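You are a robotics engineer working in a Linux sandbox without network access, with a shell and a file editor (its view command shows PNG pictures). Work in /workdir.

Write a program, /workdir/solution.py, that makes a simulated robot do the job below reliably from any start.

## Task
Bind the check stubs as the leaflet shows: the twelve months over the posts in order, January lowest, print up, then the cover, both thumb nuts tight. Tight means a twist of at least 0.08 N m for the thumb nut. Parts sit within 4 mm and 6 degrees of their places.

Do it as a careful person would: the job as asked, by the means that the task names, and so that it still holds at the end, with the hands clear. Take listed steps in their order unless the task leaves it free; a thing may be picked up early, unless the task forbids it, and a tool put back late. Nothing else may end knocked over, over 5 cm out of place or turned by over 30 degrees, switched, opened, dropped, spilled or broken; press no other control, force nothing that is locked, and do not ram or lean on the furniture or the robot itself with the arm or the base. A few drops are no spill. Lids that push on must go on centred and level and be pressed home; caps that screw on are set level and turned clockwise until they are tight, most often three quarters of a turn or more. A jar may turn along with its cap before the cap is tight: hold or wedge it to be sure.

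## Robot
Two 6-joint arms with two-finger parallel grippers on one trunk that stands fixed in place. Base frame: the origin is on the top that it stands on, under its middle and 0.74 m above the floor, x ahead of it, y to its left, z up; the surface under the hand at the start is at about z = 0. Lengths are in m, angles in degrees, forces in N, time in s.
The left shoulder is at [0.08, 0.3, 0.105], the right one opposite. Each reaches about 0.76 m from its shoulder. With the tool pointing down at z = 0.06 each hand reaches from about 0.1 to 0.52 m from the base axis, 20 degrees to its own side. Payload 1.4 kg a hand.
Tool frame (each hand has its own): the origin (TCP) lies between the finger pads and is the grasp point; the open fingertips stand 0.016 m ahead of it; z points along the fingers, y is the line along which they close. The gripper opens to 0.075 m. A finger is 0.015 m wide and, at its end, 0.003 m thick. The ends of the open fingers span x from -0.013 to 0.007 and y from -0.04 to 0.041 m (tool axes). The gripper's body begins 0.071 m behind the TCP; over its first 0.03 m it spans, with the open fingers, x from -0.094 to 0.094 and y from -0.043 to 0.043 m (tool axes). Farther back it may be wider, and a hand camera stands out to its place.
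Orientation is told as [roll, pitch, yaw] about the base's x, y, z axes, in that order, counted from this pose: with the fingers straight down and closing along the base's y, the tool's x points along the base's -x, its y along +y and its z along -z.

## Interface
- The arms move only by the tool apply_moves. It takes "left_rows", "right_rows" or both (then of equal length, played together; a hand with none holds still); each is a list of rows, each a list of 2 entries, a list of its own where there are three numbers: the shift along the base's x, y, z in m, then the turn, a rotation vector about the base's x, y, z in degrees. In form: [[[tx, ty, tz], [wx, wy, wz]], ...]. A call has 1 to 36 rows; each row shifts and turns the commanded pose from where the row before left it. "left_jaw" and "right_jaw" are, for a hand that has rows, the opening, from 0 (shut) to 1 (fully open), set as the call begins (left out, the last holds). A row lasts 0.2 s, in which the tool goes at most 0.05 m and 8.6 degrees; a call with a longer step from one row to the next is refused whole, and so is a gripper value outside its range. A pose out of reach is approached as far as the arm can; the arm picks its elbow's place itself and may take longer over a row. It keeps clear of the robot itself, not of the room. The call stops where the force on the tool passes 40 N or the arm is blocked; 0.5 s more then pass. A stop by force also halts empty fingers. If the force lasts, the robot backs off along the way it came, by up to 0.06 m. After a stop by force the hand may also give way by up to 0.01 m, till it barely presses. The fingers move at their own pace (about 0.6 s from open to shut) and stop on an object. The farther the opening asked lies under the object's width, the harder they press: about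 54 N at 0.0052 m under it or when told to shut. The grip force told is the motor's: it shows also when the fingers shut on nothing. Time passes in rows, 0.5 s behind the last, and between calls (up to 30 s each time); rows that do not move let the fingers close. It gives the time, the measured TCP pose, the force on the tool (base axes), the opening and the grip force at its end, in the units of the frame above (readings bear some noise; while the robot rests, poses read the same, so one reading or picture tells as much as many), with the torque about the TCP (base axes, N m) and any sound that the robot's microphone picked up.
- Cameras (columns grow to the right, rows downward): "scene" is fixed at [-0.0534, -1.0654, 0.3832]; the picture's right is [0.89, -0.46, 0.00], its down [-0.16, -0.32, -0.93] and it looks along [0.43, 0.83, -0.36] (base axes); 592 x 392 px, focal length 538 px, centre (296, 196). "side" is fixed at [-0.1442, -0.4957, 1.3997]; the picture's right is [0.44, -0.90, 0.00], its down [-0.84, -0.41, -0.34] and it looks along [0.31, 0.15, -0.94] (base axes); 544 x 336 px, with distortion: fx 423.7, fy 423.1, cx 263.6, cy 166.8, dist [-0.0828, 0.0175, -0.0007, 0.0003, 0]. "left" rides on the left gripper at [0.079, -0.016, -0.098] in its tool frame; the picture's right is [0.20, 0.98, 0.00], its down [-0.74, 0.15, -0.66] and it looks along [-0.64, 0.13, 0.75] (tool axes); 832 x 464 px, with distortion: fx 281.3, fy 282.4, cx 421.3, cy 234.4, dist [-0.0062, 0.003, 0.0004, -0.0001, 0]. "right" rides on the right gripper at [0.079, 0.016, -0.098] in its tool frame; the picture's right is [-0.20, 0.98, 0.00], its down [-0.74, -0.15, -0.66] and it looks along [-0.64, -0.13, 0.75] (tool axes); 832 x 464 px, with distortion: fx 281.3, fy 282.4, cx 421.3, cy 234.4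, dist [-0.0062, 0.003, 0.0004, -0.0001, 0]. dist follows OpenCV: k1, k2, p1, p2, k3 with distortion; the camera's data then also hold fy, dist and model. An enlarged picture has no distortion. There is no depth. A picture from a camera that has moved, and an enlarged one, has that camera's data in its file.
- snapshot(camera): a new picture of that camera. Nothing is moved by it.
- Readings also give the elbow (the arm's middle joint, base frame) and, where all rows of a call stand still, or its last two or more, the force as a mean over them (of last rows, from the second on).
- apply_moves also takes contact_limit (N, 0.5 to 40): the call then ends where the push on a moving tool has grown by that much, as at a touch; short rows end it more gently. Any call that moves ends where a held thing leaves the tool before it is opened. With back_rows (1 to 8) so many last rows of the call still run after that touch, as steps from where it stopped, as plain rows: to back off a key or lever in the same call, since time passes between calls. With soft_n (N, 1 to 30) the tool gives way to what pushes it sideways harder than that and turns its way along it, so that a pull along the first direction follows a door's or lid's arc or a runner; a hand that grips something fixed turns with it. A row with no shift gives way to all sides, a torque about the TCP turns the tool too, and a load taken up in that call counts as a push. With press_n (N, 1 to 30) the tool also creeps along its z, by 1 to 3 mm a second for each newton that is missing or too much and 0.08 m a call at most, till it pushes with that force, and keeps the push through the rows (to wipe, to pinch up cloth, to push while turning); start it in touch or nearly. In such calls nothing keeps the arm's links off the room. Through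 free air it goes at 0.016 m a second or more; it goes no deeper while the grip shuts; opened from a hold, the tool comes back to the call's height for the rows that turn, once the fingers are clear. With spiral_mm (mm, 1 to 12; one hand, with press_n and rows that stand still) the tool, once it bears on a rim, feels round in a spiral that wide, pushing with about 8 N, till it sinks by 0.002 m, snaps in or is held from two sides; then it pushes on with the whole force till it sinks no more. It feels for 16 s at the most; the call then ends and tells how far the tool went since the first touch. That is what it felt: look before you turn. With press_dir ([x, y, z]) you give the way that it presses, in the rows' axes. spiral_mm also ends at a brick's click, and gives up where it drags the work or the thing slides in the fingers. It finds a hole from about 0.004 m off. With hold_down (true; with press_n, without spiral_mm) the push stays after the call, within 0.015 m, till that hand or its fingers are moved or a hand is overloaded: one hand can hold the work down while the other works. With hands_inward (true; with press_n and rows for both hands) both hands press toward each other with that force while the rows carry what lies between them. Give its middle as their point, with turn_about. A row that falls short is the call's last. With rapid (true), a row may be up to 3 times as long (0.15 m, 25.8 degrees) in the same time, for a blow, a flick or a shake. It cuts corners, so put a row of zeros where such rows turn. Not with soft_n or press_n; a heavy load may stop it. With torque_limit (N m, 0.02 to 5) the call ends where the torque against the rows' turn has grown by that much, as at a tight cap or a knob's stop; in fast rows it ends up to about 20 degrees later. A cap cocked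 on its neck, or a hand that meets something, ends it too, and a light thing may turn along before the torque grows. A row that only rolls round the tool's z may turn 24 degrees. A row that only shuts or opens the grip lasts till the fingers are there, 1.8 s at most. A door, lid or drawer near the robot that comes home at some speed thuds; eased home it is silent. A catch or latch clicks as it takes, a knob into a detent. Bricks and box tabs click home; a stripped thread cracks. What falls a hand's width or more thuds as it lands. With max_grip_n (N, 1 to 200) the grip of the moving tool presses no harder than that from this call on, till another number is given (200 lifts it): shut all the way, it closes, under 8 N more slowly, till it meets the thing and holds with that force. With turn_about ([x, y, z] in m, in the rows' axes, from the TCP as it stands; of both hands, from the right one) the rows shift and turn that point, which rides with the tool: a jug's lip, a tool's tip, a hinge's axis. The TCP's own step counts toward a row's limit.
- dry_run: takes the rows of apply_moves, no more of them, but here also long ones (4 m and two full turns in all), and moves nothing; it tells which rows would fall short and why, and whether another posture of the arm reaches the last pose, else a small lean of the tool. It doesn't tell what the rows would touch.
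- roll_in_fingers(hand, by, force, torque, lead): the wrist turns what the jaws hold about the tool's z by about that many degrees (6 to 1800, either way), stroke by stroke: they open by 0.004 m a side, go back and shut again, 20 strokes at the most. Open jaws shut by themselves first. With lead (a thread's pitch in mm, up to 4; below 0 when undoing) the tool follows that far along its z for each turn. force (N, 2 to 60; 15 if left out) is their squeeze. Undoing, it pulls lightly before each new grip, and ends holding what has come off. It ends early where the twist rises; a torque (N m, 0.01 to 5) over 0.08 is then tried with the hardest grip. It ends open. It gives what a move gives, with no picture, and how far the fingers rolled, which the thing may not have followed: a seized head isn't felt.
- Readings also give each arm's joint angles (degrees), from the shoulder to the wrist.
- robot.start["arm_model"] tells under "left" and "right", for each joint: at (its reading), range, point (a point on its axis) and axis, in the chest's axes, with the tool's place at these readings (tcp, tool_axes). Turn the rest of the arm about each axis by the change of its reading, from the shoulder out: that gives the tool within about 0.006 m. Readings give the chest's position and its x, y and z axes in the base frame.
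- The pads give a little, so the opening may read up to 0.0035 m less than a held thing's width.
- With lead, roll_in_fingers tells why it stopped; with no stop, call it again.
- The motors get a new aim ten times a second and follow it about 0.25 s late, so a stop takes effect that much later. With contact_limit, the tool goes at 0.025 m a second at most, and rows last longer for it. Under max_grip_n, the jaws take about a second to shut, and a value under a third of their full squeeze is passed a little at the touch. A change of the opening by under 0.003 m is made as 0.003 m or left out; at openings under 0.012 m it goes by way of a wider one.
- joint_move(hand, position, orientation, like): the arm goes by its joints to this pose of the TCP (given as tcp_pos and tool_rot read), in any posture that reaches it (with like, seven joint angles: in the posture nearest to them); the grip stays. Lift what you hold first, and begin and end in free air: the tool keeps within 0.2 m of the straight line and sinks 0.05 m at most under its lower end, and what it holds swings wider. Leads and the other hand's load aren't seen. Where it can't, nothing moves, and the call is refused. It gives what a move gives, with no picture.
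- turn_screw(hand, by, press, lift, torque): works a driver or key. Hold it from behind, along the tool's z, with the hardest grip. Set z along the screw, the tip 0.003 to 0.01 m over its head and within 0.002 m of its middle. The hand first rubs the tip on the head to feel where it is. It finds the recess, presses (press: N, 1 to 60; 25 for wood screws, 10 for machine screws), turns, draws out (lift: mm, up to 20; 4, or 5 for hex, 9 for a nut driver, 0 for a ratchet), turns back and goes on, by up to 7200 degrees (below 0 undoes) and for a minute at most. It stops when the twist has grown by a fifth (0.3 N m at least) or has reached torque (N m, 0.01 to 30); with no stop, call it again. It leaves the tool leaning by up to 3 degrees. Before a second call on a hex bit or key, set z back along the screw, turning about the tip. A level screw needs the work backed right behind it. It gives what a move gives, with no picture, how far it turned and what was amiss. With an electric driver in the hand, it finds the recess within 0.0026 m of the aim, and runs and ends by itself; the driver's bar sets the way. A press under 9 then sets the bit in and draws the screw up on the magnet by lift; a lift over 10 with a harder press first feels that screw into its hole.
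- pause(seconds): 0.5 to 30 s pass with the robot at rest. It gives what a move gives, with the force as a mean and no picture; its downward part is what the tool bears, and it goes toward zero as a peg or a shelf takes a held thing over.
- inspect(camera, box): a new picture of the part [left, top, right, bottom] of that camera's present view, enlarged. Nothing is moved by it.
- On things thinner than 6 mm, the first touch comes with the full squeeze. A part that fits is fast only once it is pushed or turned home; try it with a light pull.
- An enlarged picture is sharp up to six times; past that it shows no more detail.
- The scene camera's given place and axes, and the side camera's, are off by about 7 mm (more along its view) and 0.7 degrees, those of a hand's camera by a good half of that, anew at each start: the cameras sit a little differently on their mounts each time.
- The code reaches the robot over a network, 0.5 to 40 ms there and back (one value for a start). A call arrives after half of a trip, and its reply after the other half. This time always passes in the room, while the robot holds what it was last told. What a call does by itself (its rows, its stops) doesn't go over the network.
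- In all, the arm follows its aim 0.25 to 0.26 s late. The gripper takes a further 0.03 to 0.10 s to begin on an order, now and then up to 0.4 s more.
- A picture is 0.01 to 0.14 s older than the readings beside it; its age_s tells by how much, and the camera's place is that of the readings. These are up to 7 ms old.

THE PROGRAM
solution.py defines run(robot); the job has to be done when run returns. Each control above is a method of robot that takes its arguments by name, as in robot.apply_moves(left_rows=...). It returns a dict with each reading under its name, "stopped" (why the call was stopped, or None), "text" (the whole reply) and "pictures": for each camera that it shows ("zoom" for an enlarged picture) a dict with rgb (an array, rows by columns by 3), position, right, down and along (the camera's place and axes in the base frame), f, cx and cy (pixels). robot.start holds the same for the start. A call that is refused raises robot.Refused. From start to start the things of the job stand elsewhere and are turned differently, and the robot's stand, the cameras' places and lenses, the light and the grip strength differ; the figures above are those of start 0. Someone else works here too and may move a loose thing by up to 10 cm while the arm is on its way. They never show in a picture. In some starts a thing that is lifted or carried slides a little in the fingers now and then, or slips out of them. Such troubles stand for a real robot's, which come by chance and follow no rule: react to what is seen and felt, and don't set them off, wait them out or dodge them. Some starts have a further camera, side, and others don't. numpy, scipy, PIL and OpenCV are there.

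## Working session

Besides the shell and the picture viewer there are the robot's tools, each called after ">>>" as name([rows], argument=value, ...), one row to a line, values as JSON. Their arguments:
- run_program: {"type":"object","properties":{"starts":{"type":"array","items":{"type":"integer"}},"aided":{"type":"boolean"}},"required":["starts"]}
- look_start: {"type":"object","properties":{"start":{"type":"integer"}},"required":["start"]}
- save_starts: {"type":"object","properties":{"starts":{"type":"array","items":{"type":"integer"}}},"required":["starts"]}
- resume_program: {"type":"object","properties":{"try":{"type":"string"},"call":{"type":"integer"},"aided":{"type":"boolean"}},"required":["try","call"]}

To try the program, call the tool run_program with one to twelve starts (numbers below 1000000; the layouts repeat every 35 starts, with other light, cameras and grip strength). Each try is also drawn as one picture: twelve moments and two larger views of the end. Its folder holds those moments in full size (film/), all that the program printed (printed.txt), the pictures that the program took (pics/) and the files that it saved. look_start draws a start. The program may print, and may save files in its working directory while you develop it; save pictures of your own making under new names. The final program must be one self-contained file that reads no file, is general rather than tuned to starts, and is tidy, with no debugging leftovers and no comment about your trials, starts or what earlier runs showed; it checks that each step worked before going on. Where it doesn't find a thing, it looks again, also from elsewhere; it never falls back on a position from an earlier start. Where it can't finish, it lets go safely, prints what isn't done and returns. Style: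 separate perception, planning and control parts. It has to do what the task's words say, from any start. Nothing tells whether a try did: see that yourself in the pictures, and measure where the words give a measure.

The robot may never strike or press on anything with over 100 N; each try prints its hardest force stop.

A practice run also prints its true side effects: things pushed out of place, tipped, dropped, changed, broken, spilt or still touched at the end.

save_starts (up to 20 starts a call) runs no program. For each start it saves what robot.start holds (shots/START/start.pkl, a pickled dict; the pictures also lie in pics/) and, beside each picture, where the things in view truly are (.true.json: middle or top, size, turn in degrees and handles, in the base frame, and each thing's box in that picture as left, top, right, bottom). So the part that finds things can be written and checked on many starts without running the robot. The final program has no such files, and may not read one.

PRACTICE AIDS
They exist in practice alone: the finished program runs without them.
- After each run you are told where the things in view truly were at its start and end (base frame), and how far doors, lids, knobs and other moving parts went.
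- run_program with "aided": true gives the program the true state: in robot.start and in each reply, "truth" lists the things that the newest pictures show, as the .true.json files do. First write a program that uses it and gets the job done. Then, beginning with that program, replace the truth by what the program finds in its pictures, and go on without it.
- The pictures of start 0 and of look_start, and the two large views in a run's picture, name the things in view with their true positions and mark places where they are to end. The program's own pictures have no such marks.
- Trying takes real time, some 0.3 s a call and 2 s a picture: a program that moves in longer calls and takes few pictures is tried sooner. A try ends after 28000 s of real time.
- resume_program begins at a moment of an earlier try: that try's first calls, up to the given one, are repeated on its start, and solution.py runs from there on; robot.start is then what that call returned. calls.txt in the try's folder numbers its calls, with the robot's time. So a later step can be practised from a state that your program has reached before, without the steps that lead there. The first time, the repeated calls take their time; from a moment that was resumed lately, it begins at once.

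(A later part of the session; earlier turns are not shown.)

```bash
cd /workdir && cat src/22_model.py src/40_belief.py src/42_scene.py
```

```text
class ArmModel:
    """A linkage with its errors, so that it relates joint readings to the tool's true pose.

    The errors are: joint offsets, joint drift, flex under gravity, the turret's backlash, a nudge of the foot.
    """
    OFFSETS, DRIFT, FLEX, BACKLASH, FOOT = slice(0, 6), slice(6, 12), slice(12, 16), 16, slice(17, 23)
    TYPICAL = np.r_[np.zeros(12), np.array([0.1, 0.15, 0.6, 0.9, -0.1]) * DEG, np.zeros(6)]
    DRIFT_SPREAD = np.array([0.12, 0.08, 0.1, 0.15, 0.15, 0.25]) * DEG
    SPREAD = np.r_[np.full(6, 2 * DEG), DRIFT_SPREAD, np.array([0.1, 0.1, 0.4, 0.4, 0.07]) * DEG,
                   np.full(3, 10 * MM), np.array([0.3, 0.8, 0.01]) * DEG]
    WEIGHTS = np.array([12.7, 9.8, 8.3, 5.9])

    def __init__(self, start, hand):
        self.linkage = Linkage(start, hand)
        self.home = self.linkage.joints(read_pose(start, hand))
        self.errors = self.TYPICAL.copy()
        self.mount = camera_mount(hand)
        self.slack = 0.0

    def gravity(self, q):
        """Torques of the arm's own weight on the three pitch joints and the side joint."""
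        chain, tool = self.linkage.skeleton(q)
        hand = tool[..., :3, 3] + tool[..., :3, :3] @ np.array([-0.04, 0.0, -0.09])
        centres = np.stack([(chain[..., 0, :] + chain[..., 1, :]) / 2, (chain[..., 1, :] + chain[..., 2, :]) / 2,
                            chain[..., 3, :], hand], -2)
        turret = turns(2, q[..., 0])
        centres, chain = centres @ turret, chain @ turret
        torques = [(centres[..., j:, 0] - chain[..., j:j + 1, 0]) @ self.WEIGHTS[j:] for j in range(3)]
        aside = centres[..., 3, 1] - chain[..., 3, 1]
        torques.append(-aside * self.WEIGHTS[3] * np.cos(q[..., 1:4].sum(-1)))
        return np.stack(torques, -1)

    def basis(self, q):
        """How the true joint angles depend on the errors."""
        basis = np.zeros(q.shape + (len(self.errors),))
        basis[..., self.OFFSETS] = basis[..., self.DRIFT] = np.eye(6)
        basis[..., 1:5, self.FLEX] = self.gravity(q)[..., None] * np.eye(4)
        basis[..., 0, self.BACKLASH] = self.slack
        return basis

    def foot(self):
        return nudge(pose(self.linkage.foot), self.errors[self.FOOT])

    def displacement(self):
        return self.foot() @ pose(-self.linkage.foot)

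    def skeleton(self, q):
        chain, tool = self.linkage.skeleton(q + self.basis(q) @ self.errors)
        return carry(self.displacement(), chain), self.displacement() @ tool

    def forward(self, q):
        return self.skeleton(q)[1]

    def joints(self, tool):
        """The readings at which the tool truly has this pose."""
        true = self.linkage.joints(inverse(self.displacement()) @ tool)
        rough = true - self.basis(true) @ self.errors
        return true - self.basis(rough) @ self.errors

    def margin(self, tool):
        return self.linkage.margin(self.joints(tool))

    def camera_slopes(self, q):
        """The camera's pose, and how it is nudged by the errors and by a nudge of its mount."""
        camera, *varied = self.forward(q + np.vstack([np.zeros(6), 1e-5 * np.eye(6)])) @ self.mount
        slopes = np.array([difference(camera, other) for other in varied]).T / 1e-5 @ self.basis(q)
        slopes[:, self.FOOT] = adjoint(inverse(self.foot()) @ camera)
        return camera, np.hstack([slopes, np.eye(6)])
class Belief:
    """An extended Kalman filter over the arms' errors, the cameras' mounts and the poses of things."""
    ARM_SPREAD = np.r_[ArmModel.SPREAD, np.array([3.0, 3.0, 6.0]) * MM, np.full(3, 0.4 * DEG)]
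    DOUBTED = np.r_[np.full(3, 5 * MM), np.full(3, 2 * DEG)]
    NOISE_FLOOR = np.diag(np.r_[np.full(3, 0.1 * MM), np.full(3, 0.05 * DEG)] ** 2)

    def __init__(self, models):
        self.models = models
        self.things = {}
        self.postures = {}
        self.covariance = np.diag(np.tile(self.ARM_SPREAD, len(models)) ** 2)
        self.slots = dict(zip(models, np.split(np.arange(len(self.covariance)), len(models))))

    def doubt(self):
        """Keeps the estimates but drops the trust in them, so that the same pictures can be weighed anew."""
        self.covariance = np.diag(np.r_[np.tile(self.ARM_SPREAD, len(self.models)) / 2,
                                        np.tile(self.DOUBTED, len(self.slots) - len(self.models))] ** 2)

    def place(self, name, frame, spread):
        """Begins afresh with a thing: it is at `frame`, give or take `spread` in its own axes."""
        if name not in self.slots:
            self.slots[name] = len(self.covariance) + np.arange(6)
            self.covariance = np.pad(self.covariance, (0, 6))
        self.things[name] = frame
        self.covariance[self.slots[name]] = 0
        self.covariance[:, self.slots[name]] = 0
        self.loosen([name], spread)

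    def forget(self, name):
        self.things.pop(name, None)

    def loosen(self, names, spread):
        """Things may have moved together by about so much, in the axes of the first of them."""
        slopes = np.zeros((len(self.covariance), 6))
        for name in names:
            slopes[self.slots[name]] = adjoint(inverse(self.things[names[0]]) @ self.things[name]) * spread
        self.covariance += slopes @ slopes.T

    def spread(self, name):
        return np.sqrt(self.covariance[self.slots[name], self.slots[name]])

    def moved(self, hand, path):
        """An arm has gone along a path of joint readings: its backlash shifts and its drift is drawn anew."""
        path = np.array([self.postures.get(hand, path[0]), *path])
        model, steps, self.postures[hand] = self.models[hand], np.diff(path, axis=0), path[-1]
        for step in steps[:, 0]:
            model.slack = float(np.clip(model.slack + step / (0.1 * DEG), -1, 1))
        kept = np.exp(-np.minimum(np.abs(steps).sum(0), 2 * DEG) / (15 * DEG) - norm(path[-1] - path[0]) / (50 * DEG))
        slots = self.slots[hand][ArmModel.DRIFT]
        model.errors[ArmModel.DRIFT] *= kept
        self.covariance[slots] *= kept[:, None]
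        self.covariance[:, slots] *= kept
        self.covariance[slots, slots] += (1 - kept ** 2) * ArmModel.DRIFT_SPREAD ** 2

    def prediction(self, hand, q, name):
        """A thing's pose in a hand camera's frame, and how it is nudged by the state."""
        camera, camera_slopes = self.models[hand].camera_slopes(q)
        frame = inverse(camera) @ self.things[name]
        slopes = np.zeros((6, len(self.covariance)))
        slopes[:, self.slots[hand]] = -adjoint(frame) @ camera_slopes
        slopes[:, self.slots[name]] = np.eye(6)
        return frame, slopes

    def expect(self, hand, q, name):
        """A thing's pose in a hand camera's frame, and the covariance of that."""
        frame, slopes = self.prediction(hand, q, name)
        return frame, slopes @ self.covariance @ slopes.T + self.NOISE_FLOOR

    def surprise(self, hand, q, name, fit):
        """The squared Mahalanobis distance of a fit from what was expected."""
        frame, covariance = self.expect(hand, q, name)
        miss = difference(frame, fit.frame)
        return float(miss @ np.linalg.solve(np.eye(6) + fit.information @ covariance, fit.information @ miss))

    def see(self, hand, q, name, fit):
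        frame, slopes = self.prediction(hand, q, name)
        self.update(slopes, difference(frame, fit.frame), fit.information)

    def see_fingers(self, hand, fit):
        tool = inverse(self.models[hand].mount)
        slopes = np.zeros((6, len(self.covariance)))
        slopes[:, self.slots[hand][-6:]] = -adjoint(tool)
        self.update(slopes, difference(tool, fit.frame), fit.information)

    def trust_home(self, hand, spread):
        """Takes it that in its home posture the tool lies about where it is read."""
        model = self.models[hand]
        q = model.home
        slopes = np.zeros((6, len(self.covariance)))
        slopes[:, self.slots[hand][:-6]] = adjoint(inverse(model.mount)) @ model.camera_slopes(q)[1][:, :-6]
        miss = difference(model.forward(q), model.linkage.forward(q))
        self.update(slopes, miss, np.diag([spread ** -2] * 3 + [0.0] * 3))

    def know(self, name, frame, information):
        """Takes in what is known of a thing's pose from elsewhere than a picture."""
        slopes = np.zeros((6, len(self.covariance)))
        slopes[:, self.slots[name]] = np.eye(6)
        self.update(slopes, difference(self.things[name], frame), information)

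    def update(self, slopes, miss, information):
        shared = self.covariance @ slopes.T
        gain = shared @ np.linalg.solve(np.eye(6) + information @ (slopes @ shared + self.NOISE_FLOOR), information)
        step = gain @ miss
        self.covariance -= gain @ shared.T
        self.covariance = (self.covariance + self.covariance.T) / 2
        for hand, model in self.models.items():
            model.errors += step[self.slots[hand][:-6]]
            model.mount = nudge(model.mount, step[self.slots[hand][-6:]])
        for name, frame in self.things.items():
            self.things[name] = nudge(frame, step[self.slots[name]])
@dataclass
class Look:
    """A hand camera's picture with the posture of its arm."""
    hand: str
    q: np.ndarray
    view: View


@dataclass
class Held:
    """A part in the fingers, with its pose in that hand's camera's frame."""
    name: str
    frame: np.ndarray


class Scene:
    """What is known of the table: the parts' poses, the stack, the surroundings."""
    LYING = np.r_[0.05, 0.05, 3 * MM, 3 * DEG, 3 * DEG, 20 * DEG]
    ANYHOW = np.r_[0.05, 0.05, 20 * MM, 20 * DEG, 20 * DEG, 20 * DEG]
    STANDING = np.r_[3 * MM, 3 * MM, 0.3 * MM, 0.1 * DEG, 0.1 * DEG, 1.5 * DEG]
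    SET_DOWN = np.r_[3 * MM, 3 * MM, 1.2 * MM, 1 * DEG, 1 * DEG, 2 * DEG]
    JOSTLED = np.r_[0.6 * MM, 0.6 * MM, 0.05 * MM, 0.02 * DEG, 0.02 * DEG, 0.4 * DEG]
    GUESSED = covariance_of(np.array([2.0, 2.0, 5.0]) * MM, np.array([5.0, 4.0, 2.0]) * DEG)
    LEVEL = np.diag([0.0, 0.0, (0.3 * MM) ** -2, (0.15 * DEG) ** -2, (0.15 * DEG) ** -2, 0.0])

    def __init__(self, belief):
        self.belief = belief
        self.things = belief.things
        self.stack, self.on_posts, self.tight = [], [], []
        self.last_seen = {}
        self.held = None
        self.mat = self.leaflet = None
        self.cloths = []

    def camera(self, look):
        model = self.belief.models[look.hand]
        return model.forward(look.q) @ model.mount

    def pictures(self, looks):
        return [(look.view, self.camera(look)) for look in looks]

    def loose_leaves(self):
        return [name for name in LEAVES if name in self.things and name not in self.stack]

    def loose_parts(self):
        return self.loose_leaves() + [name for name in NUTS if name in self.things and name not in self.on_posts]

    def filed(self):
        """The file and the things that move with it."""
        return [name for name in (FILE, *self.stack[-1:], *TIPS.values(), *self.on_posts) if name in self.things]

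    def jostle(self, times=1.0):
        self.belief.loosen(self.filed(), times * self.JOSTLED)

    def lose(self, name, frame=None):
        """A part is no longer where it was last thought to be."""
        self.last_seen[name] = self.things[name] if frame is None else frame
        self.belief.forget(name)
        if name in self.on_posts:
            self.on_posts.remove(name)

    def lose_file(self):
        for name in self.filed():
            self.last_seen[name] = self.things.pop(name)

    def bodies(self):
        """The file and the parts that are not in the stack, with their poses."""
        return {name: frame for name, frame in self.things.items() if name not in (*self.stack, *TIPS.values())}

    def footprints(self):
        return [corners_of(name, frame) for name, frame in self.bodies().items()]

    def seat(self, name):
        """Where the next leaf is to lie, or a nut to sit."""
        if name in NUTS:
            return self.things.get(TIPS[name], self.tip_over_stack(name)) @ raised(NUT_SIZE[2] - THREAD_LENGTH)
        return self.things[FILE] @ pose(Z * stack_height(self.stack + [name]))

    def tip_over_stack(self, name):
        """Where the tip of a nut's post should be: by the cover's hole, or else by the file."""
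        on_cover = COVER in self.stack and COVER in self.things
        below, height = (COVER, THREAD_LENGTH) if on_cover else (FILE, POST_HEIGHT)
        return pose(carry(self.things[below], HOLES[NUTS.index(name)] + Z * height), self.things[FILE][:3, :3])

    def nut_gap(self, frame):
        """How high the underside of a nut in that pose is over the cover."""
        return carry(inverse(self.things[COVER]) @ frame, -Z * NUT_SIZE[2])[2]

    def stack_corners(self):
        return carry(self.things[FILE], box_corners(COVER_SIZE * [-0.5, -0.5, 0], COVER_SIZE * [0.5, 0.5, 0]
                                                    + Z * stack_height(self.stack)))

    def ground_under(self, name, frame):
        """The height of the mat or the table where a part would lie flat on it; None across the mat's edge."""
        beyond = (np.abs(carry(inverse(self.mat), frame[:3, 3])[:2]) - MAT_SIZE[:2] / 2).max()
        if beyond < -12 * MM:
            return MAT_TOP
        corners = carry(inverse(self.mat), corners_of(name, frame))[:, :2]
        clear = (corners.min(0) > MAT_SIZE[:2] / 2 + 6 * MM) | (corners.max(0) < -MAT_SIZE[:2] / 2 - 6 * MM)
        return 0.0 if clear.any() else None

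    def level(self, name):
        """Takes it as known that a part lies flat, where its place and the pictures agree with that."""
        frame, ground = self.things[name], self.ground_under(name, self.things[name])
        if ground is not None:
            flat = flat_pose(*frame[:2, 3], ground + size_of(name)[2], yaw_of(frame))
            allowed = 3 * self.belief.spread(name)[2:5] + [1.5 * MM, 1 * DEG, 1 * DEG]
            if (np.abs(difference(frame, flat)[2:5]) < allowed).all():
                self.belief.know(name, flat, self.LEVEL)

    def fit(self, view, name, frame, covariance):
        if name in NUTS:
            return fit_nut(view, frame, covariance)
        if name in TIPS.values():
            view = at_scale(view, frame, 0.18 * MM)
            return fit_outline(view, functools.partial(tip_outline, view), frame, covariance)
        if name == FILE:
            return fit_outline(view, functools.partial(file_outline, view, stack_height(self.stack)), frame, covariance)
        return fit_outline(view, functools.partial(leaf_outline, view, name), frame, covariance)

    def take(self, look, name, fit):
        """Takes in a fit; a thing that is new, or not where it was, begins afresh."""
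        fresh = name not in self.things or self.belief.surprise(look.hand, look.q, name, fit) > 60
        frame = self.camera(look) @ fit.frame
        if fresh and self.mat is None:
            self.belief.place(name, flat_pose(*frame[:2, 3], MAT_TOP + 9 * MM, yaw_of(frame)), self.LYING)
        elif fresh:
            self.belief.place(name, frame, self.ANYHOW)
        self.belief.see(look.hand, look.q, name, fit)
        if fresh and self.mat is not None:
            self.level(name)
        for other in self.loose_leaves():
            if other != name and norm(self.things[other][:3, 3] - frame[:3, 3]) < 7 * MM:
                self.belief.forget(other)

    def discover(self, look, height=MAT_TOP + PAD_SIZE[2]):
        """Finds loose leaves by their holes and their print; tells which."""
        found, not_loose = {}, (*self.stack, self.held and self.held.name)
        for guess in leaf_guesses(look.view, self.camera(look), height):
            fit = self.fit(look.view, COVER if bears_label(look.view, guess) else MONTHS[0], guess, self.GUESSED)
            name = read_leaf(look.view, fit.frame) if fit.support > 0.8 and fit.count > 90 else None
            if name and name not in not_loose and fit.count > found.get(name, Fit(guess)).count:
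                found[name] = fit
        for name in sorted(found, key=lambda name: name not in self.things):
            self.take(look, name, found[name])
        return set(found)

    def nut_spots(self, looks):
        """Places at which to look for nuts: on the table, and on the stack."""
        pictures = self.pictures(looks)
        cloths = [carry(frame, box_corners(np.r_[-size / 2, 0], np.r_[size / 2, 0])) for frame, size in self.cloths]
        spots = nut_spots(pictures, self.footprints() + cloths, MAT_TOP)
        if self.stack:
            top = self.things[self.stack[-1]]
            mounted = [corners_of(name, self.things[name]) for name in self.on_posts]
            spots += [spot for spot in nut_spots(pictures, mounted, top[2, 3])
                      if (np.abs(carry(inverse(top), spot)) < COVER_SIZE / 2)[:2].all()]
        return spots

    def discover_nut(self, look, name, middle):
        """Looks for a nut about a point, in an enlarged picture; tells whether there is one, other than those known."""
        fit = find_nut(look.view, self.camera(look), middle)
        if fit is None:
            return False
        frame = self.camera(look) @ fit.frame
        if any(norm(nut_middle(self.things[other]) - nut_middle(frame)) < 12 * MM
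               for other in NUTS if other != name and other in self.things):
            return False
        self.belief.place(name, frame, self.ANYHOW)
        self.belief.see(look.hand, look.q, name, fit)
        self.level(name)
        return True

    def follow(self, look, name):
        """Looks for a thing where it is expected; tells whether it is there."""
        frame, covariance = self.belief.expect(look.hand, look.q, name)
        fit = self.fit(look.view, name, frame, 4 * covariance)
        support, count = (0.8, 50) if name in (*self.loose_leaves(), *NUTS) else (0.65, 20)
        there = fit.support > support and fit.count > count and self.belief.surprise(look.hand, look.q, name, fit) < 30
        if name not in LEAVES: trace("follow", name, there, fit.support, fit.count, difference(frame, fit.frame) / MMDEG, self.belief.surprise(look.hand, look.q, name, fit))
        if there:
            self.belief.see(look.hand, look.q, name, fit)
        return there

    def screened(self, look, bodies):
        """The look with what lies behind these bodies marked as hidden."""
        return Look(look.hand, look.q, look.view.without([carry(inverse(self.camera(look)), body) for body in bodies]))

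    def observe(self, look, known=()):
        """Follows all the things that a picture shows, but for those just taken from it; tells which it saw."""
        if FILE not in self.things:
            return {name for name in self.loose_leaves() if name in known or self.follow(look, name)}
        beside = self.screened(look, [self.stack_corners()] if self.stack else [])
        seen = {name for name in self.loose_leaves() if name in known or self.follow(beside, name)}
        look = self.screened(look, [corners_of(name, self.things[name]) for name in self.on_posts])
        return seen | {name for name in (*self.stack[-1:], FILE) if self.follow(look, name)}

    def track_held(self, look):
        """Measures how the held part lies in the fingers; tells whether it could."""
        for shift, turn in ((1.5 * MM, np.array([1.5, 3, 1.5]) * DEG), (7 * MM, np.array([4, 12, 3]) * DEG)):
            fit = self.fit(look.view, self.held.name, self.held.frame, covariance_of(shift, turn))
            if fit.support > 0.8 and fit.count > 40:
                trace("held", fit.support, fit.count, difference(self.held.frame, fit.frame) / MMDEG)
                self.held.frame = fit.frame
                return True
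            trace("held not fitted", fit.support, fit.count)
        return False

    def find_on_posts(self, look, name, height=0.0):
        """Looks for a leaf on the posts, about that high over its seat; gives its fit or None."""
        frame = inverse(self.camera(look)) @ self.seat(name) @ raised(height)
        fit = self.fit(look.view, name, frame, covariance_of(np.array([1.5, 1.5, 3]) * MM, np.array([4, 2, 1.5]) * DEG))
        trace("on posts", height, fit.support, fit.count, difference(frame, fit.frame) / MMDEG, read_leaf(look.view, fit.frame))
        return fit if fit.support > 0.7 and fit.count > 60 and read_leaf(look.view, fit.frame) in (name, None) else None

    def put_on_stack(self, look, name, fit):
        for under in self.stack[-1:]:
            self.belief.forget(under)
        self.stack.append(name)
        self.belief.place(name, self.camera(look) @ fit.frame, self.ANYHOW)
        self.belief.see(look.hand, look.q, name, fit)

    def put_on_post(self, name, frame):
        self.on_posts.append(name)
        self.belief.place(name, pose(frame[:3, 3], self.things[FILE][:3, :3]), self.SET_DOWN)

    def find_file(self, looks):
        """Finds the file by the outline of its base or its top leaf, and which way it faces by its posts."""
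        pictures, height = self.pictures(looks), stack_height(self.stack)
        top = rectangle_edge(size_of(self.stack[-1] if self.stack else FILE))[::4]
        leaves = [] if self.stack else [corners_of(name, self.things[name]) for name in self.loose_leaves()]
        tops = Mosaic(pictures, MAT_TOP + BASE_SIZE[2] + height, leaves).search(top, np.arange(0, 180, 3) * DEG)
        most, best = 25, None
        for top, about in itertools.product(tops, (0.0, math.pi)):
            frame = top @ flat_pose(0, 0, -height, about)
            fits = [self.fit(view, name, inverse(camera) @ frame @ raised(rise), covariance_of(3 * MM, 1.2 * DEG))
                    for view, camera in pictures for name, rise in zip((FILE, *self.stack[-1:]), (0.0, height))]
            worth = sum(fit.count * (fit.support - 0.6) for fit in fits if fit.support > 0.7)
            if worth > most:
                most, best = worth, frame
        if best is not None:
            self.belief.place(FILE, best, np.zeros(6))
            for name in (*self.stack[-1:], *self.on_posts):
                self.belief.place(name, best @ inverse(self.last_seen[FILE]) @ self.last_seen[name], self.JOSTLED)
            self.belief.loosen(self.filed(), self.STANDING)
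        return best is not None

    def take_stock(self, looks):
        """Calibrates the arms on their first pictures and finds what lies on the table; tells whether it could."""
        fingers = {hand: find_fingers([look.view for look in looks if look.hand == hand], inverse(model.mount))
                   for hand, model in self.belief.models.items()}
        self.mat = None
        self.replay(looks, fingers, self.discover)
        self.mat = find_mat(self.pictures(looks))
        if self.mat is None:
            return False
        self.belief.doubt()
        for name in self.things:
            self.level(name)
        self.replay(looks, fingers, lambda look: self.observe(look, self.discover(look)))
        pictures = self.pictures(looks)
        self.mat = find_mat(pictures)
        taken = self.footprints() + [carry(self.mat, box_corners(-MAT_SIZE / 2, MAT_SIZE / 2))]
        self.leaflet, self.cloths = find_leaflet(pictures, self.mat, taken), find_cloths(pictures, taken)
        self.find_file(looks)
        return True

    def replay(self, looks, fingers, examine):
        for hand, fit in fingers.items():
            self.belief.trust_home(hand, 3 * MM)
            self.belief.see_fingers(hand, fit)
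        for look in looks:
            self.belief.moved(look.hand, [look.q])
            hide_gripper(look.view, inverse(self.belief.models[look.hand].mount), FULL_OPENING)
            examine(look)
```

```bash
cd /workdir && cat src/54_viewpoints.py src/56_plans.py src/57_leaf_plans.py src/58_nut_plans.py src/60_arm.py
```

```text
class Viewpoints:
    """Postures from which a hand's camera looks down on the table."""
    AREA = np.stack(np.meshgrid(np.arange(0.04, 0.53, 0.04), np.arange(-0.66, 0.67, 0.04), [0.015]), -1).reshape(-1, 3)

    def __init__(self, model, picture):
        self.model, self.lens = model, View(picture)
        hide_gripper(self.lens, inverse(model.mount), FULL_OPENING)
        self.room = cv2.distanceTransform(np.pad(1 - self.lens.hidden, 1), cv2.DIST_L2, 3)[1:-1, 1:-1]
        low, high = np.radians([[-100, -40, 30, 0, -55, -110], [100, 60, 140, 84, 55, 110]])
        postures = np.random.default_rng(0).uniform(low, high, (12000, 6))
        cameras = model.forward(postures) @ model.mount
        self.postures = postures[(cameras[:, 2, 2] < -0.35) & (cameras[:, 2, 3] > 0.12) & (cameras[:, 0, 3] > 0.0)]

    def quality(self, postures, points, radius):
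        """How well each posture shows a thing of that radius at each point, from 0 to 1."""
        cameras = self.model.forward(postures) @ self.model.mount
        rays = points - cameras[:, None, :3, 3]
        local, distance = rays @ cameras[:, :3, :3], np.linalg.norm(rays, axis=-1)
        pixels = np.clip(self.lens.project(local), 0, [self.lens.width - 1, self.lens.height - 1]).astype(int)
        whole = self.room[pixels[..., 1], pixels[..., 0]] * local[..., 2] > radius * self.lens.focal[0]
        steep = -rays[..., 2] / distance
        return whole * np.clip(5 * steep - 2.8, 0, 1) * np.clip((READING_RANGE - distance) / 0.12, 0, 1)

    def clear(self, router):
        return self.postures[router.gaps(self.postures) > router.TRAVEL_GAP]

    def sweep(self, router, count, radius=55 * MM):
        """Postures that together show the work area; each shows most of what the earlier ones left out."""
        postures = self.clear(router)[:1500]
        quality, wanted = self.quality(postures, self.AREA, radius), np.ones(len(self.AREA))
        for _ in range(count):
            best = (quality @ wanted).argmax()
            wanted *= 1 - 0.85 * quality[best]
            quality[best] = 0
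            yield postures[best]

    def close_to(self, router, point, radius, tried=()):
        """A posture that shows a point from nearby, away from the camera places tried, and how well it does."""
        postures = self.clear(router)
        places = (self.model.forward(postures) @ self.model.mount)[:, :3, 3]
        worth = self.quality(postures, point[None], radius)[:, 0] / np.maximum(np.linalg.norm(places - point, axis=1), 0.2)
        for place in tried:
            worth *= np.minimum(np.linalg.norm(places - place, axis=1) / 0.12, 1)
        return postures[worth.argmax()], worth.max()
APPROACH = 45 * MM
HOVER, ENTRY = 8 * MM, 9 * MM


@dataclass
class Grip:
    """How a hand is to take a part: the tool's pose in the part's frame, and the opening to come with."""
    hand: str
    tool: np.ndarray
    opening: float


@dataclass
class Move:
    """A grip, and the pose to let the part go at; without a pose it goes to the file."""
    cost: float = math.inf
    grip: Grip = None
    spot: np.ndarray = None


def leaning_tool(about, lean):
    """The tool pointing down, leant about its closing line and then turned about the upright."""
    return rotation(Z * about) @ rotation(Y * lean) @ TOOL_DOWN


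def grip_pose(turn, depth, along=0.0):
    """The tool's pose with that turn, the fingertips `depth` below the part's top and `along` its x."""
    lowest = (FINGER_TIP * [1, 0, 1] @ turn[2]).min()
    return pose(X * along - turn[:, 2] * [1, 1, 0] * 12 * MM - Z * (depth + lowest), turn)


def varied_best(costs, tools, count=6):
    """Indices of a few cheap tool poses that differ from each other."""
    costs, chosen = costs.copy(), []
    while len(chosen) < count and np.isfinite(costs.min()):
        chosen.append(costs.argmin())
        costs[np.linalg.norm(tools - tools[chosen[-1]], axis=(1, 2)) < 0.3] = np.inf
    return np.array(chosen, int)


class Planner:
    """Chooses how to take a part so that it can be brought to the file, at once or after setting it down.

    A planner for a kind of part adds `grips` (tool poses and how much each is disliked) and their `delivery` costs.
    """
    SIDE_ROOMS = (6.5 * MM, 3.5 * MM)
    DETOUR, DEAD_END = 3.0, 50.0
    REACH_OF_STACK = 0.3

    def __init__(self, scene):
        self.scene = scene
        self.failed = []

    def picking(self, hand, name, frames, tools):
        """For a part at each of the frames and each tool pose: the cost of taking it so, and the opening."""
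        tools = frames[:, None] @ tools
        costs, openings = np.full(tools.shape[:2], np.inf), np.zeros(tools.shape[:2])
        for rank, room in enumerate(self.SIDE_ROOMS):
            opening, wanted = size_of(name)[1] + 2 * room, np.isinf(costs)
            router = router_for(self.scene, hand, opening, [name])
            costs[wanted], openings[wanted] = router.strain(tools[wanted]) + 0.7 * rank, opening
            wanted &= np.isfinite(costs)
            costs[wanted] += router.strain(raised(APPROACH) @ tools[wanted], 3 * MM) / 2
        return costs, openings

    def taking(self, hand, name):
        """The cost of each grip where the part lies, and the openings. A grip like one that has failed costs more."""
        frame, (tools, dislikes) = self.scene.things[name], self.grips(name)
        (costs,), (openings,) = self.picking(hand, name, frame[None], tools)
        for failed_hand, failed_tool in self.failed:
            apart = np.linalg.norm((frame @ tools - failed_tool) * [1, 1, 1, 8], axis=(1, 2))
            costs += (failed_hand == hand) * 1.5 * np.exp(-apart / 0.4)
        return costs + dislikes, openings

    def ease(self, name):
        return min(self.taking(hand, name)[0].min() for hand in HANDS)

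    def without(self, names):
        """A planner for the table without these parts."""
        planner = copy.copy(self)
        planner.scene = copy.copy(self.scene)
        planner.scene.things = {name: frame for name, frame in self.scene.things.items() if name not in names}
        return planner

    def at_turn_of(self, name):
        """A planner for the time when all the leaves before this part are on the posts."""
        stack = list(itertools.takewhile(lambda leaf: leaf != name, LEAVES))
        later = self.without(set(stack) - set(self.scene.stack))
        later.scene.stack = stack
        return later

    def direct(self, name):
        """The best way to take a part straight to the file."""
        tools, best = self.grips(name)[0], Move()
        for hand in HANDS:
            costs, openings = self.taking(hand, name)
            costs += self.delivery(hand, name)
            if costs.min() < best.cost:
                best = Move(costs.min(), Grip(hand, tools[costs.argmin()], openings[costs.argmin()]))
        return best

    def detour(self, name):
        """The best way to take a part now to a place from which it can go to the file when its turn comes."""
        tools, best = self.grips(name)[0], Move()
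        spots = self.spots(name)
        onward = self.at_turn_of(name).onward(name, spots)
        for hand in HANDS:
            costs, openings = self.taking(hand, name)
            chosen = varied_best(costs, tools)
            totals = self.picking(hand, name, spots, tools[chosen])[0] + costs[chosen] + onward[:, None] + self.DETOUR
            if totals.min(initial=np.inf) < best.cost:
                spot, index = np.unravel_index(totals.argmin(), totals.shape)
                best = Move(totals.min(), Grip(hand, tools[chosen[index]], openings[chosen[index]]), spots[spot])
        return best

    def onward(self, name, spots):
        """The cost of getting a part that is let go at each of these poses to the file."""
        rests = np.array([self.rest(name, spot) for spot in spots]).reshape(-1, 4, 4)
        (tools, dislikes), onward = self.grips(name), self.DEAD_END + 10 * (1 - rests[:, 2, 2])
        for hand in HANDS:
            costs = self.delivery(hand, name) + dislikes
            chosen = varied_best(costs, tools)
            totals = self.picking(hand, name, rests, tools[chosen])[0] + costs[chosen]
            onward = np.minimum(onward, totals.min(1, initial=np.inf))
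        return onward + np.linalg.norm(spots[:, :2, 3] - self.scene.things[FILE][:2, 3], axis=1)

    def plan(self, name):
        direct = self.direct(name)
        return direct if direct.cost < self.DETOUR + 1 else min(direct, self.detour(name), key=lambda move: move.cost)

    def precaution(self, name):
        """A move that takes a part away while it can be, if the growing stack would wall it in; else None."""
        if math.dist(self.scene.things[name][:2, 3], self.scene.things[FILE][:2, 3]) > self.REACH_OF_STACK:
            return None
        later = self.at_turn_of(name).ease(name)
        if later > self.DETOUR and self.ease(name) < later - 0.5:
            move = self.detour(name)
            return move if move.cost < self.DEAD_END else None
        return None

    def hindrances(self, name):
        """The loose parts that keep the fingers from this one, the worst first."""
        apart = {other: math.dist(self.scene.things[other][:3, 3], self.scene.things[name][:3, 3])
                 for other in self.scene.loose_parts() if other != name}
        near = [other for other in apart if apart[other] < COVER_SIZE[0] + 10 * MM]
        if np.isinf(self.without(near).ease(name)):
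            return []
        return sorted(near, key=lambda other: (self.without([other]).ease(name), apart[other]))

    def way_out(self, hand, name, tool):
        """The best pose to set a part down at that is held with this tool pose; None if there is none."""
        spots = self.spots(name)
        costs = self.picking(hand, name, spots, tool[None])[0][:, 0] + self.at_turn_of(name).onward(name, spots)
        return spots[costs.argmin()] if np.isfinite(costs.min(initial=np.inf)) else None

    def spots(self, name, count=400):
        """Level poses for a part, on the mat or before it, with room around."""
        scene, reach = self.scene, MAT_SIZE[:2] / 2 - 30 * MM
        drawn = np.random.default_rng(2).uniform([-reach[0] - 0.12, -reach[1], -math.pi], [*reach, math.pi], (4000, 3))
        spots = np.array([scene.mat @ flat_pose(x, y, size_of(name)[2], yaw) for x, y, yaw in drawn])
        spheres = spheres_of(name)
        centres = spheres[:, :3] @ np.swapaxes(spots[:, :3, :3], 1, 2) + spots[:, None, :3, 3]
        gaps = clearance(thing_boxes(scene, [name]) + robot_boxes(scene.belief.models, None), centres, spheres[:, 3])
        free = []
        for spot in spots[(gaps > 12 * MM) & (spots[:, 0, 3] > 0.1)]:
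            ground = scene.ground_under(name, spot)
            if ground is not None and len(free) < count:
                free.append(raised(ground - MAT_TOP) @ spot)
        return np.array(free).reshape(-1, 4, 4)

    def rest(self, name, spot):
        """Where a part that is let go at a pose comes to lie."""
        return spot
class LeafPlanner(Planner):
    LEANS = np.array([np.eye(4)] + [pose(turn=rotation(axis * 4 * DEG)) for axis in (X, -X, Y, -Y)])

    @staticmethod
    @functools.cache
    def grips(name):
        """Grips across a leaf's width. A lean towards the camera shows a post best."""
        tools, dislikes = [], []
        for about, lean, along, spare in itertools.product((0, 180), range(-35, 31, 5), range(-42, 43, 14), (2, 4)):
            tools.append(grip_pose(leaning_tool(about * DEG, lean * DEG), size_of(name)[2] - spare * MM, along * MM))
            dislikes.append(abs(lean + 20) / 40 + (along / 30) ** 2 + (spare - 2) / 2)
        return np.array(tools), np.array(dislikes)

    def delivery(self, hand, name):
        return self.threading(hand, name, self.grips(name)[0])[0]

    def over_posts(self, name, height):
        """A leaf's pose with its underside that high over the posts' tips."""
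        return self.scene.things[FILE] @ raised(POST_HEIGHT + size_of(name)[2] + height)

    def threading(self, hand, name, tools):
        """For each tool pose in the leaf's frame: the cost, the leaf's lean, and the lowest height that it can go to."""
        router = router_for(self.scene, hand, size_of(name)[1] + 2 * self.SIDE_ROOMS[0], [name])
        entry = sum(router.strain(self.over_posts(name, height) @ self.LEANS[:, None] @ tools) / 2
                    for height in (HOVER, -ENTRY)) + 1.5 * (np.arange(len(self.LEANS)) > 0)[:, None]
        costs, leans, lowest = entry.min(0), self.LEANS[entry.argmin(0)], np.full(len(tools), -ENTRY)
        seat = stack_height(self.scene.stack) - POST_HEIGHT + 2 * MM
        going = np.isfinite(costs)
        for height in np.linspace(-ENTRY, seat, math.ceil(abs(seat + ENTRY) / (6 * MM)) + 1)[1:]:
            going[going] = np.isfinite(router.strain(self.over_posts(name, height) @ tools[going], 2 * MM))
            lowest[going] = height
        lowest = np.maximum(lowest, seat)
        return costs + np.maximum(lowest - seat - 55 * MM, 0) / (20 * MM), leans, lowest
@dataclass
class Stroke:
    """A clockwise turn of a nut on its post: the tool's first pose in the frame of the seat, and the angle."""
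    cost: float
    hand: str
    tool: np.ndarray
    angle: float


class NutPlanner(Planner):
    SPIN = 15 * DEG
    OVERHEAD = THREAD_LENGTH + 14 * MM
    SPINS = np.array([flat_pose(0, 0, 0, -angle) for angle in np.arange(0, 2 * math.pi - 1e-6, SPIN)])
    SCREWING_LEANS = np.arange(-35, 21, 5) * DEG
    OTHER_LEANS = np.array([30, 50, 60, 90, 145, 155, -50, -60, -90, -145, -155]) * DEG

    def __init__(self, scene):
        super().__init__(scene)
        self.screwing = np.array([grip_pose(leaning_tool(0, lean), NUT_SIZE[2] - 3 * MM) for lean in self.SCREWING_LEANS])
        others = np.array([NUT_MIDDLE @ pose(turn=leaning_tool(0, lean)) @ raised(-12 * MM) for lean in self.OTHER_LEANS])
        self.tools = (self.SPINS @ np.concatenate([self.screwing, others])[:, None]).reshape(-1, 4, 4)
        self.dislikes = np.r_[np.abs(self.SCREWING_LEANS + 10 * DEG) / (30 * DEG), np.ones(len(others))]

    def grips(self, name):
        """Grips across a nut's knurl, from all sides."""
        return self.tools, np.repeat(self.dislikes, len(self.SPINS))

    def delivery(self, hand, name):
        costs = [stroke.cost for stroke in self.strokes(hand, name, self.screwing)]
        return np.repeat(costs + [np.inf] * len(self.OTHER_LEANS), len(self.SPINS))

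    def strokes(self, hand, name, tools):
        """For each tool pose in the nut's frame, the best stroke with it."""
        router = router_for(self.scene, hand, NUT_SIZE[1] + 2 * self.SIDE_ROOMS[0], [name])
        spun = self.SPINS[:, None] @ tools
        strain = sum(router.strain(self.scene.seat(name) @ raised(height) @ spun, 0.0) / 2 for height in (NUT_HOME, self.OVERHEAD))
        lengths = (12, 10, 8, 6, 4, 2)
        costs = np.array([sum(np.roll(strain, -k, 0) for k in range(steps + 1)) / (steps + 1) + 6 / steps - 0.5
                          for steps in lengths])
        best = zip(*np.unravel_index(costs.reshape(-1, len(tools)).argmin(0), costs.shape[:2]), itertools.count())
        return [Stroke(costs[length, first, index], hand, spun[first, index], lengths[length] * self.SPIN)
                for length, first, index in best]

    def best_stroke(self, name):
        """The best stroke of either hand for a nut that sits on its post."""
        options = [(stroke.cost + dislike, stroke) for hand in HANDS
                   for stroke, dislike in zip(self.strokes(hand, name, self.screwing), self.dislikes)]
        return min(options, key=lambda option: option[0])[1]

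    def spots(self, name, count=400):
        """A nut may also be let go on its rim: it then falls upright or, if tipped farther, onto its side."""
        spots = []
        for spot, tip, spin in zip(super().spots(name, count), itertools.cycle((0, 0, 0, 25, 110)), itertools.cycle(self.SPINS)):
            frame = NUT_MIDDLE @ pose(turn=rotation(X * tip * DEG)) @ spin @ inverse(NUT_MIDDLE)
            spots.append(raised((nut_height(frame) - NUT_SIZE[2]) / 2) @ spot @ frame)
        return np.array(spots).reshape(-1, 4, 4)

    def rest(self, name, spot):
        return fallen_flat(spot)
# ================================================================ control

ROW_SHIFT, ROW_TURN, ROWS_PER_CALL = 40 * MM, 7.5 * DEG, 36
STILL = [[0.0, 0.0, 0.0], [0.0, 0.0, 0.0]]
DOWN = [0.0, 0.0, -1.0]


class Setback(Exception):
    """A step has not worked out."""


def rows_between(poses):
    shifts = np.diff(poses[:, :3, 3], axis=0)
    spins = rotation_vector(poses[1:, :3, :3] @ np.swapaxes(poses[:-1, :3, :3], 1, 2))
    return np.stack([shifts, spins / DEG], 1)


class Arm:
    """Moves one arm. Paths are arrays of joint readings; poses are true poses, as far as they are known."""

    def __init__(self, robot, hand, belief):
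        self.robot, self.hand, self.belief = robot, hand, belief
        self.model = belief.models[hand]
        self.note(robot.start)

    def note(self, reply, passed=()):
        self.q = self.model.linkage.joints(read_pose(reply, self.hand))
        self.reply, self.opening = reply, reply[self.hand + "_width"]
        self.belief.moved(self.hand, [*passed, self.q])

    @property
    def tool(self):
        return self.model.forward(self.q)

    @property
    def camera(self):
        return self.tool @ self.model.mount

    def send(self, rows, **options):
        try:
            return self.robot.apply_moves(**{self.hand + "_rows": rows}, **options)
        except self.robot.Refused as refusal:
            raise Setback(f"a move was refused: {refusal}") from refusal

    def paced(self, path, pace):
        """The path cut into rows, with a gentle beginning and end."""
        fine = np.vstack([np.linspace(a, b, 12, endpoint=False) for a, b in zip(path, path[1:])] + [path[-1]])
        sizes = np.linalg.norm(rows_between(self.model.linkage.forward(fine)), axis=2) / [ROW_SHIFT, ROW_TURN / DEG]
        marks = np.r_[0, np.cumsum(np.maximum(sizes.max(1), np.abs(np.diff(fine, axis=0)).max(1) / (10 * DEG)))]
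        for count in itertools.count(1):
            speeds = np.minimum(1, 0.4 * np.minimum(np.arange(count), np.arange(count)[::-1]) + 0.3)
            if pace * speeds.sum() >= marks[-1]:
                break
        wanted = np.r_[0, np.cumsum(speeds)] / speeds.sum() * marks[-1]
        return np.column_stack([np.interp(wanted, marks, joint) for joint in fine.T])

    def follow(self, path, pace=1.0, **limits):
        """Goes from where the arm is through the postures of the path; tells whether nothing stopped it."""
        if np.isnan(path).any():
            return False
        path = self.paced(np.array([self.q, *path]), pace)
        rows = rows_between(self.model.linkage.forward(path)).tolist()
        for first in range(0, len(rows), ROWS_PER_CALL):
            reply = self.send(rows[first:first + ROWS_PER_CALL], **limits)
            cut_short = reply["stopped"] or "out of reach" in reply["text"]
            self.note(reply, () if cut_short else path[first + 1:first + ROWS_PER_CALL][:-3])
            if cut_short:
                return False
        return True

    def line(self, goal, pace=0.5, **limits):
        """Takes the tool straight to a pose."""
        return self.follow(self.model.joints(between(self.tool, goal))[1:], pace, **limits)

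    def swing(self, axis, angle, **limits):
        """Turns the tool clockwise about the z axis of a frame."""
        turned = np.array([flat_pose(0, 0, 0, -share * angle) for share in np.linspace(0, 1, 25)[1:]])
        return self.follow(self.model.joints(axis @ turned @ inverse(axis) @ self.tool), **limits)

    def press(self, force, **options):
        """Lets the tool sink until it bears down with that force."""
        self.note(self.send([STILL] * 10, press_n=force, press_dir=DOWN, **options))

    def miss(self, goal):
        """How far the tool is from a pose; a turn counts by what it does at a leaf's holes."""
        step = difference(self.tool, goal)
        return norm(step[:3]) + norm(step[3:]) * 35 * MM

    def settle(self, goal, tolerance=0.8 * MM, attempts=5):
        """Corrects for friction and sag until the tool is at the pose."""
        for _ in range(attempts):
            if self.miss(goal) < tolerance:
                return True
            self.line(goal)
        return self.miss(goal) < tolerance

    def set_jaws(self, opening, force=200):
        jaw = {self.hand + "_jaw": float(np.clip(opening / FULL_OPENING, 0, 1))}
        self.note(self.send([STILL], max_grip_n=force, **jaw))
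```

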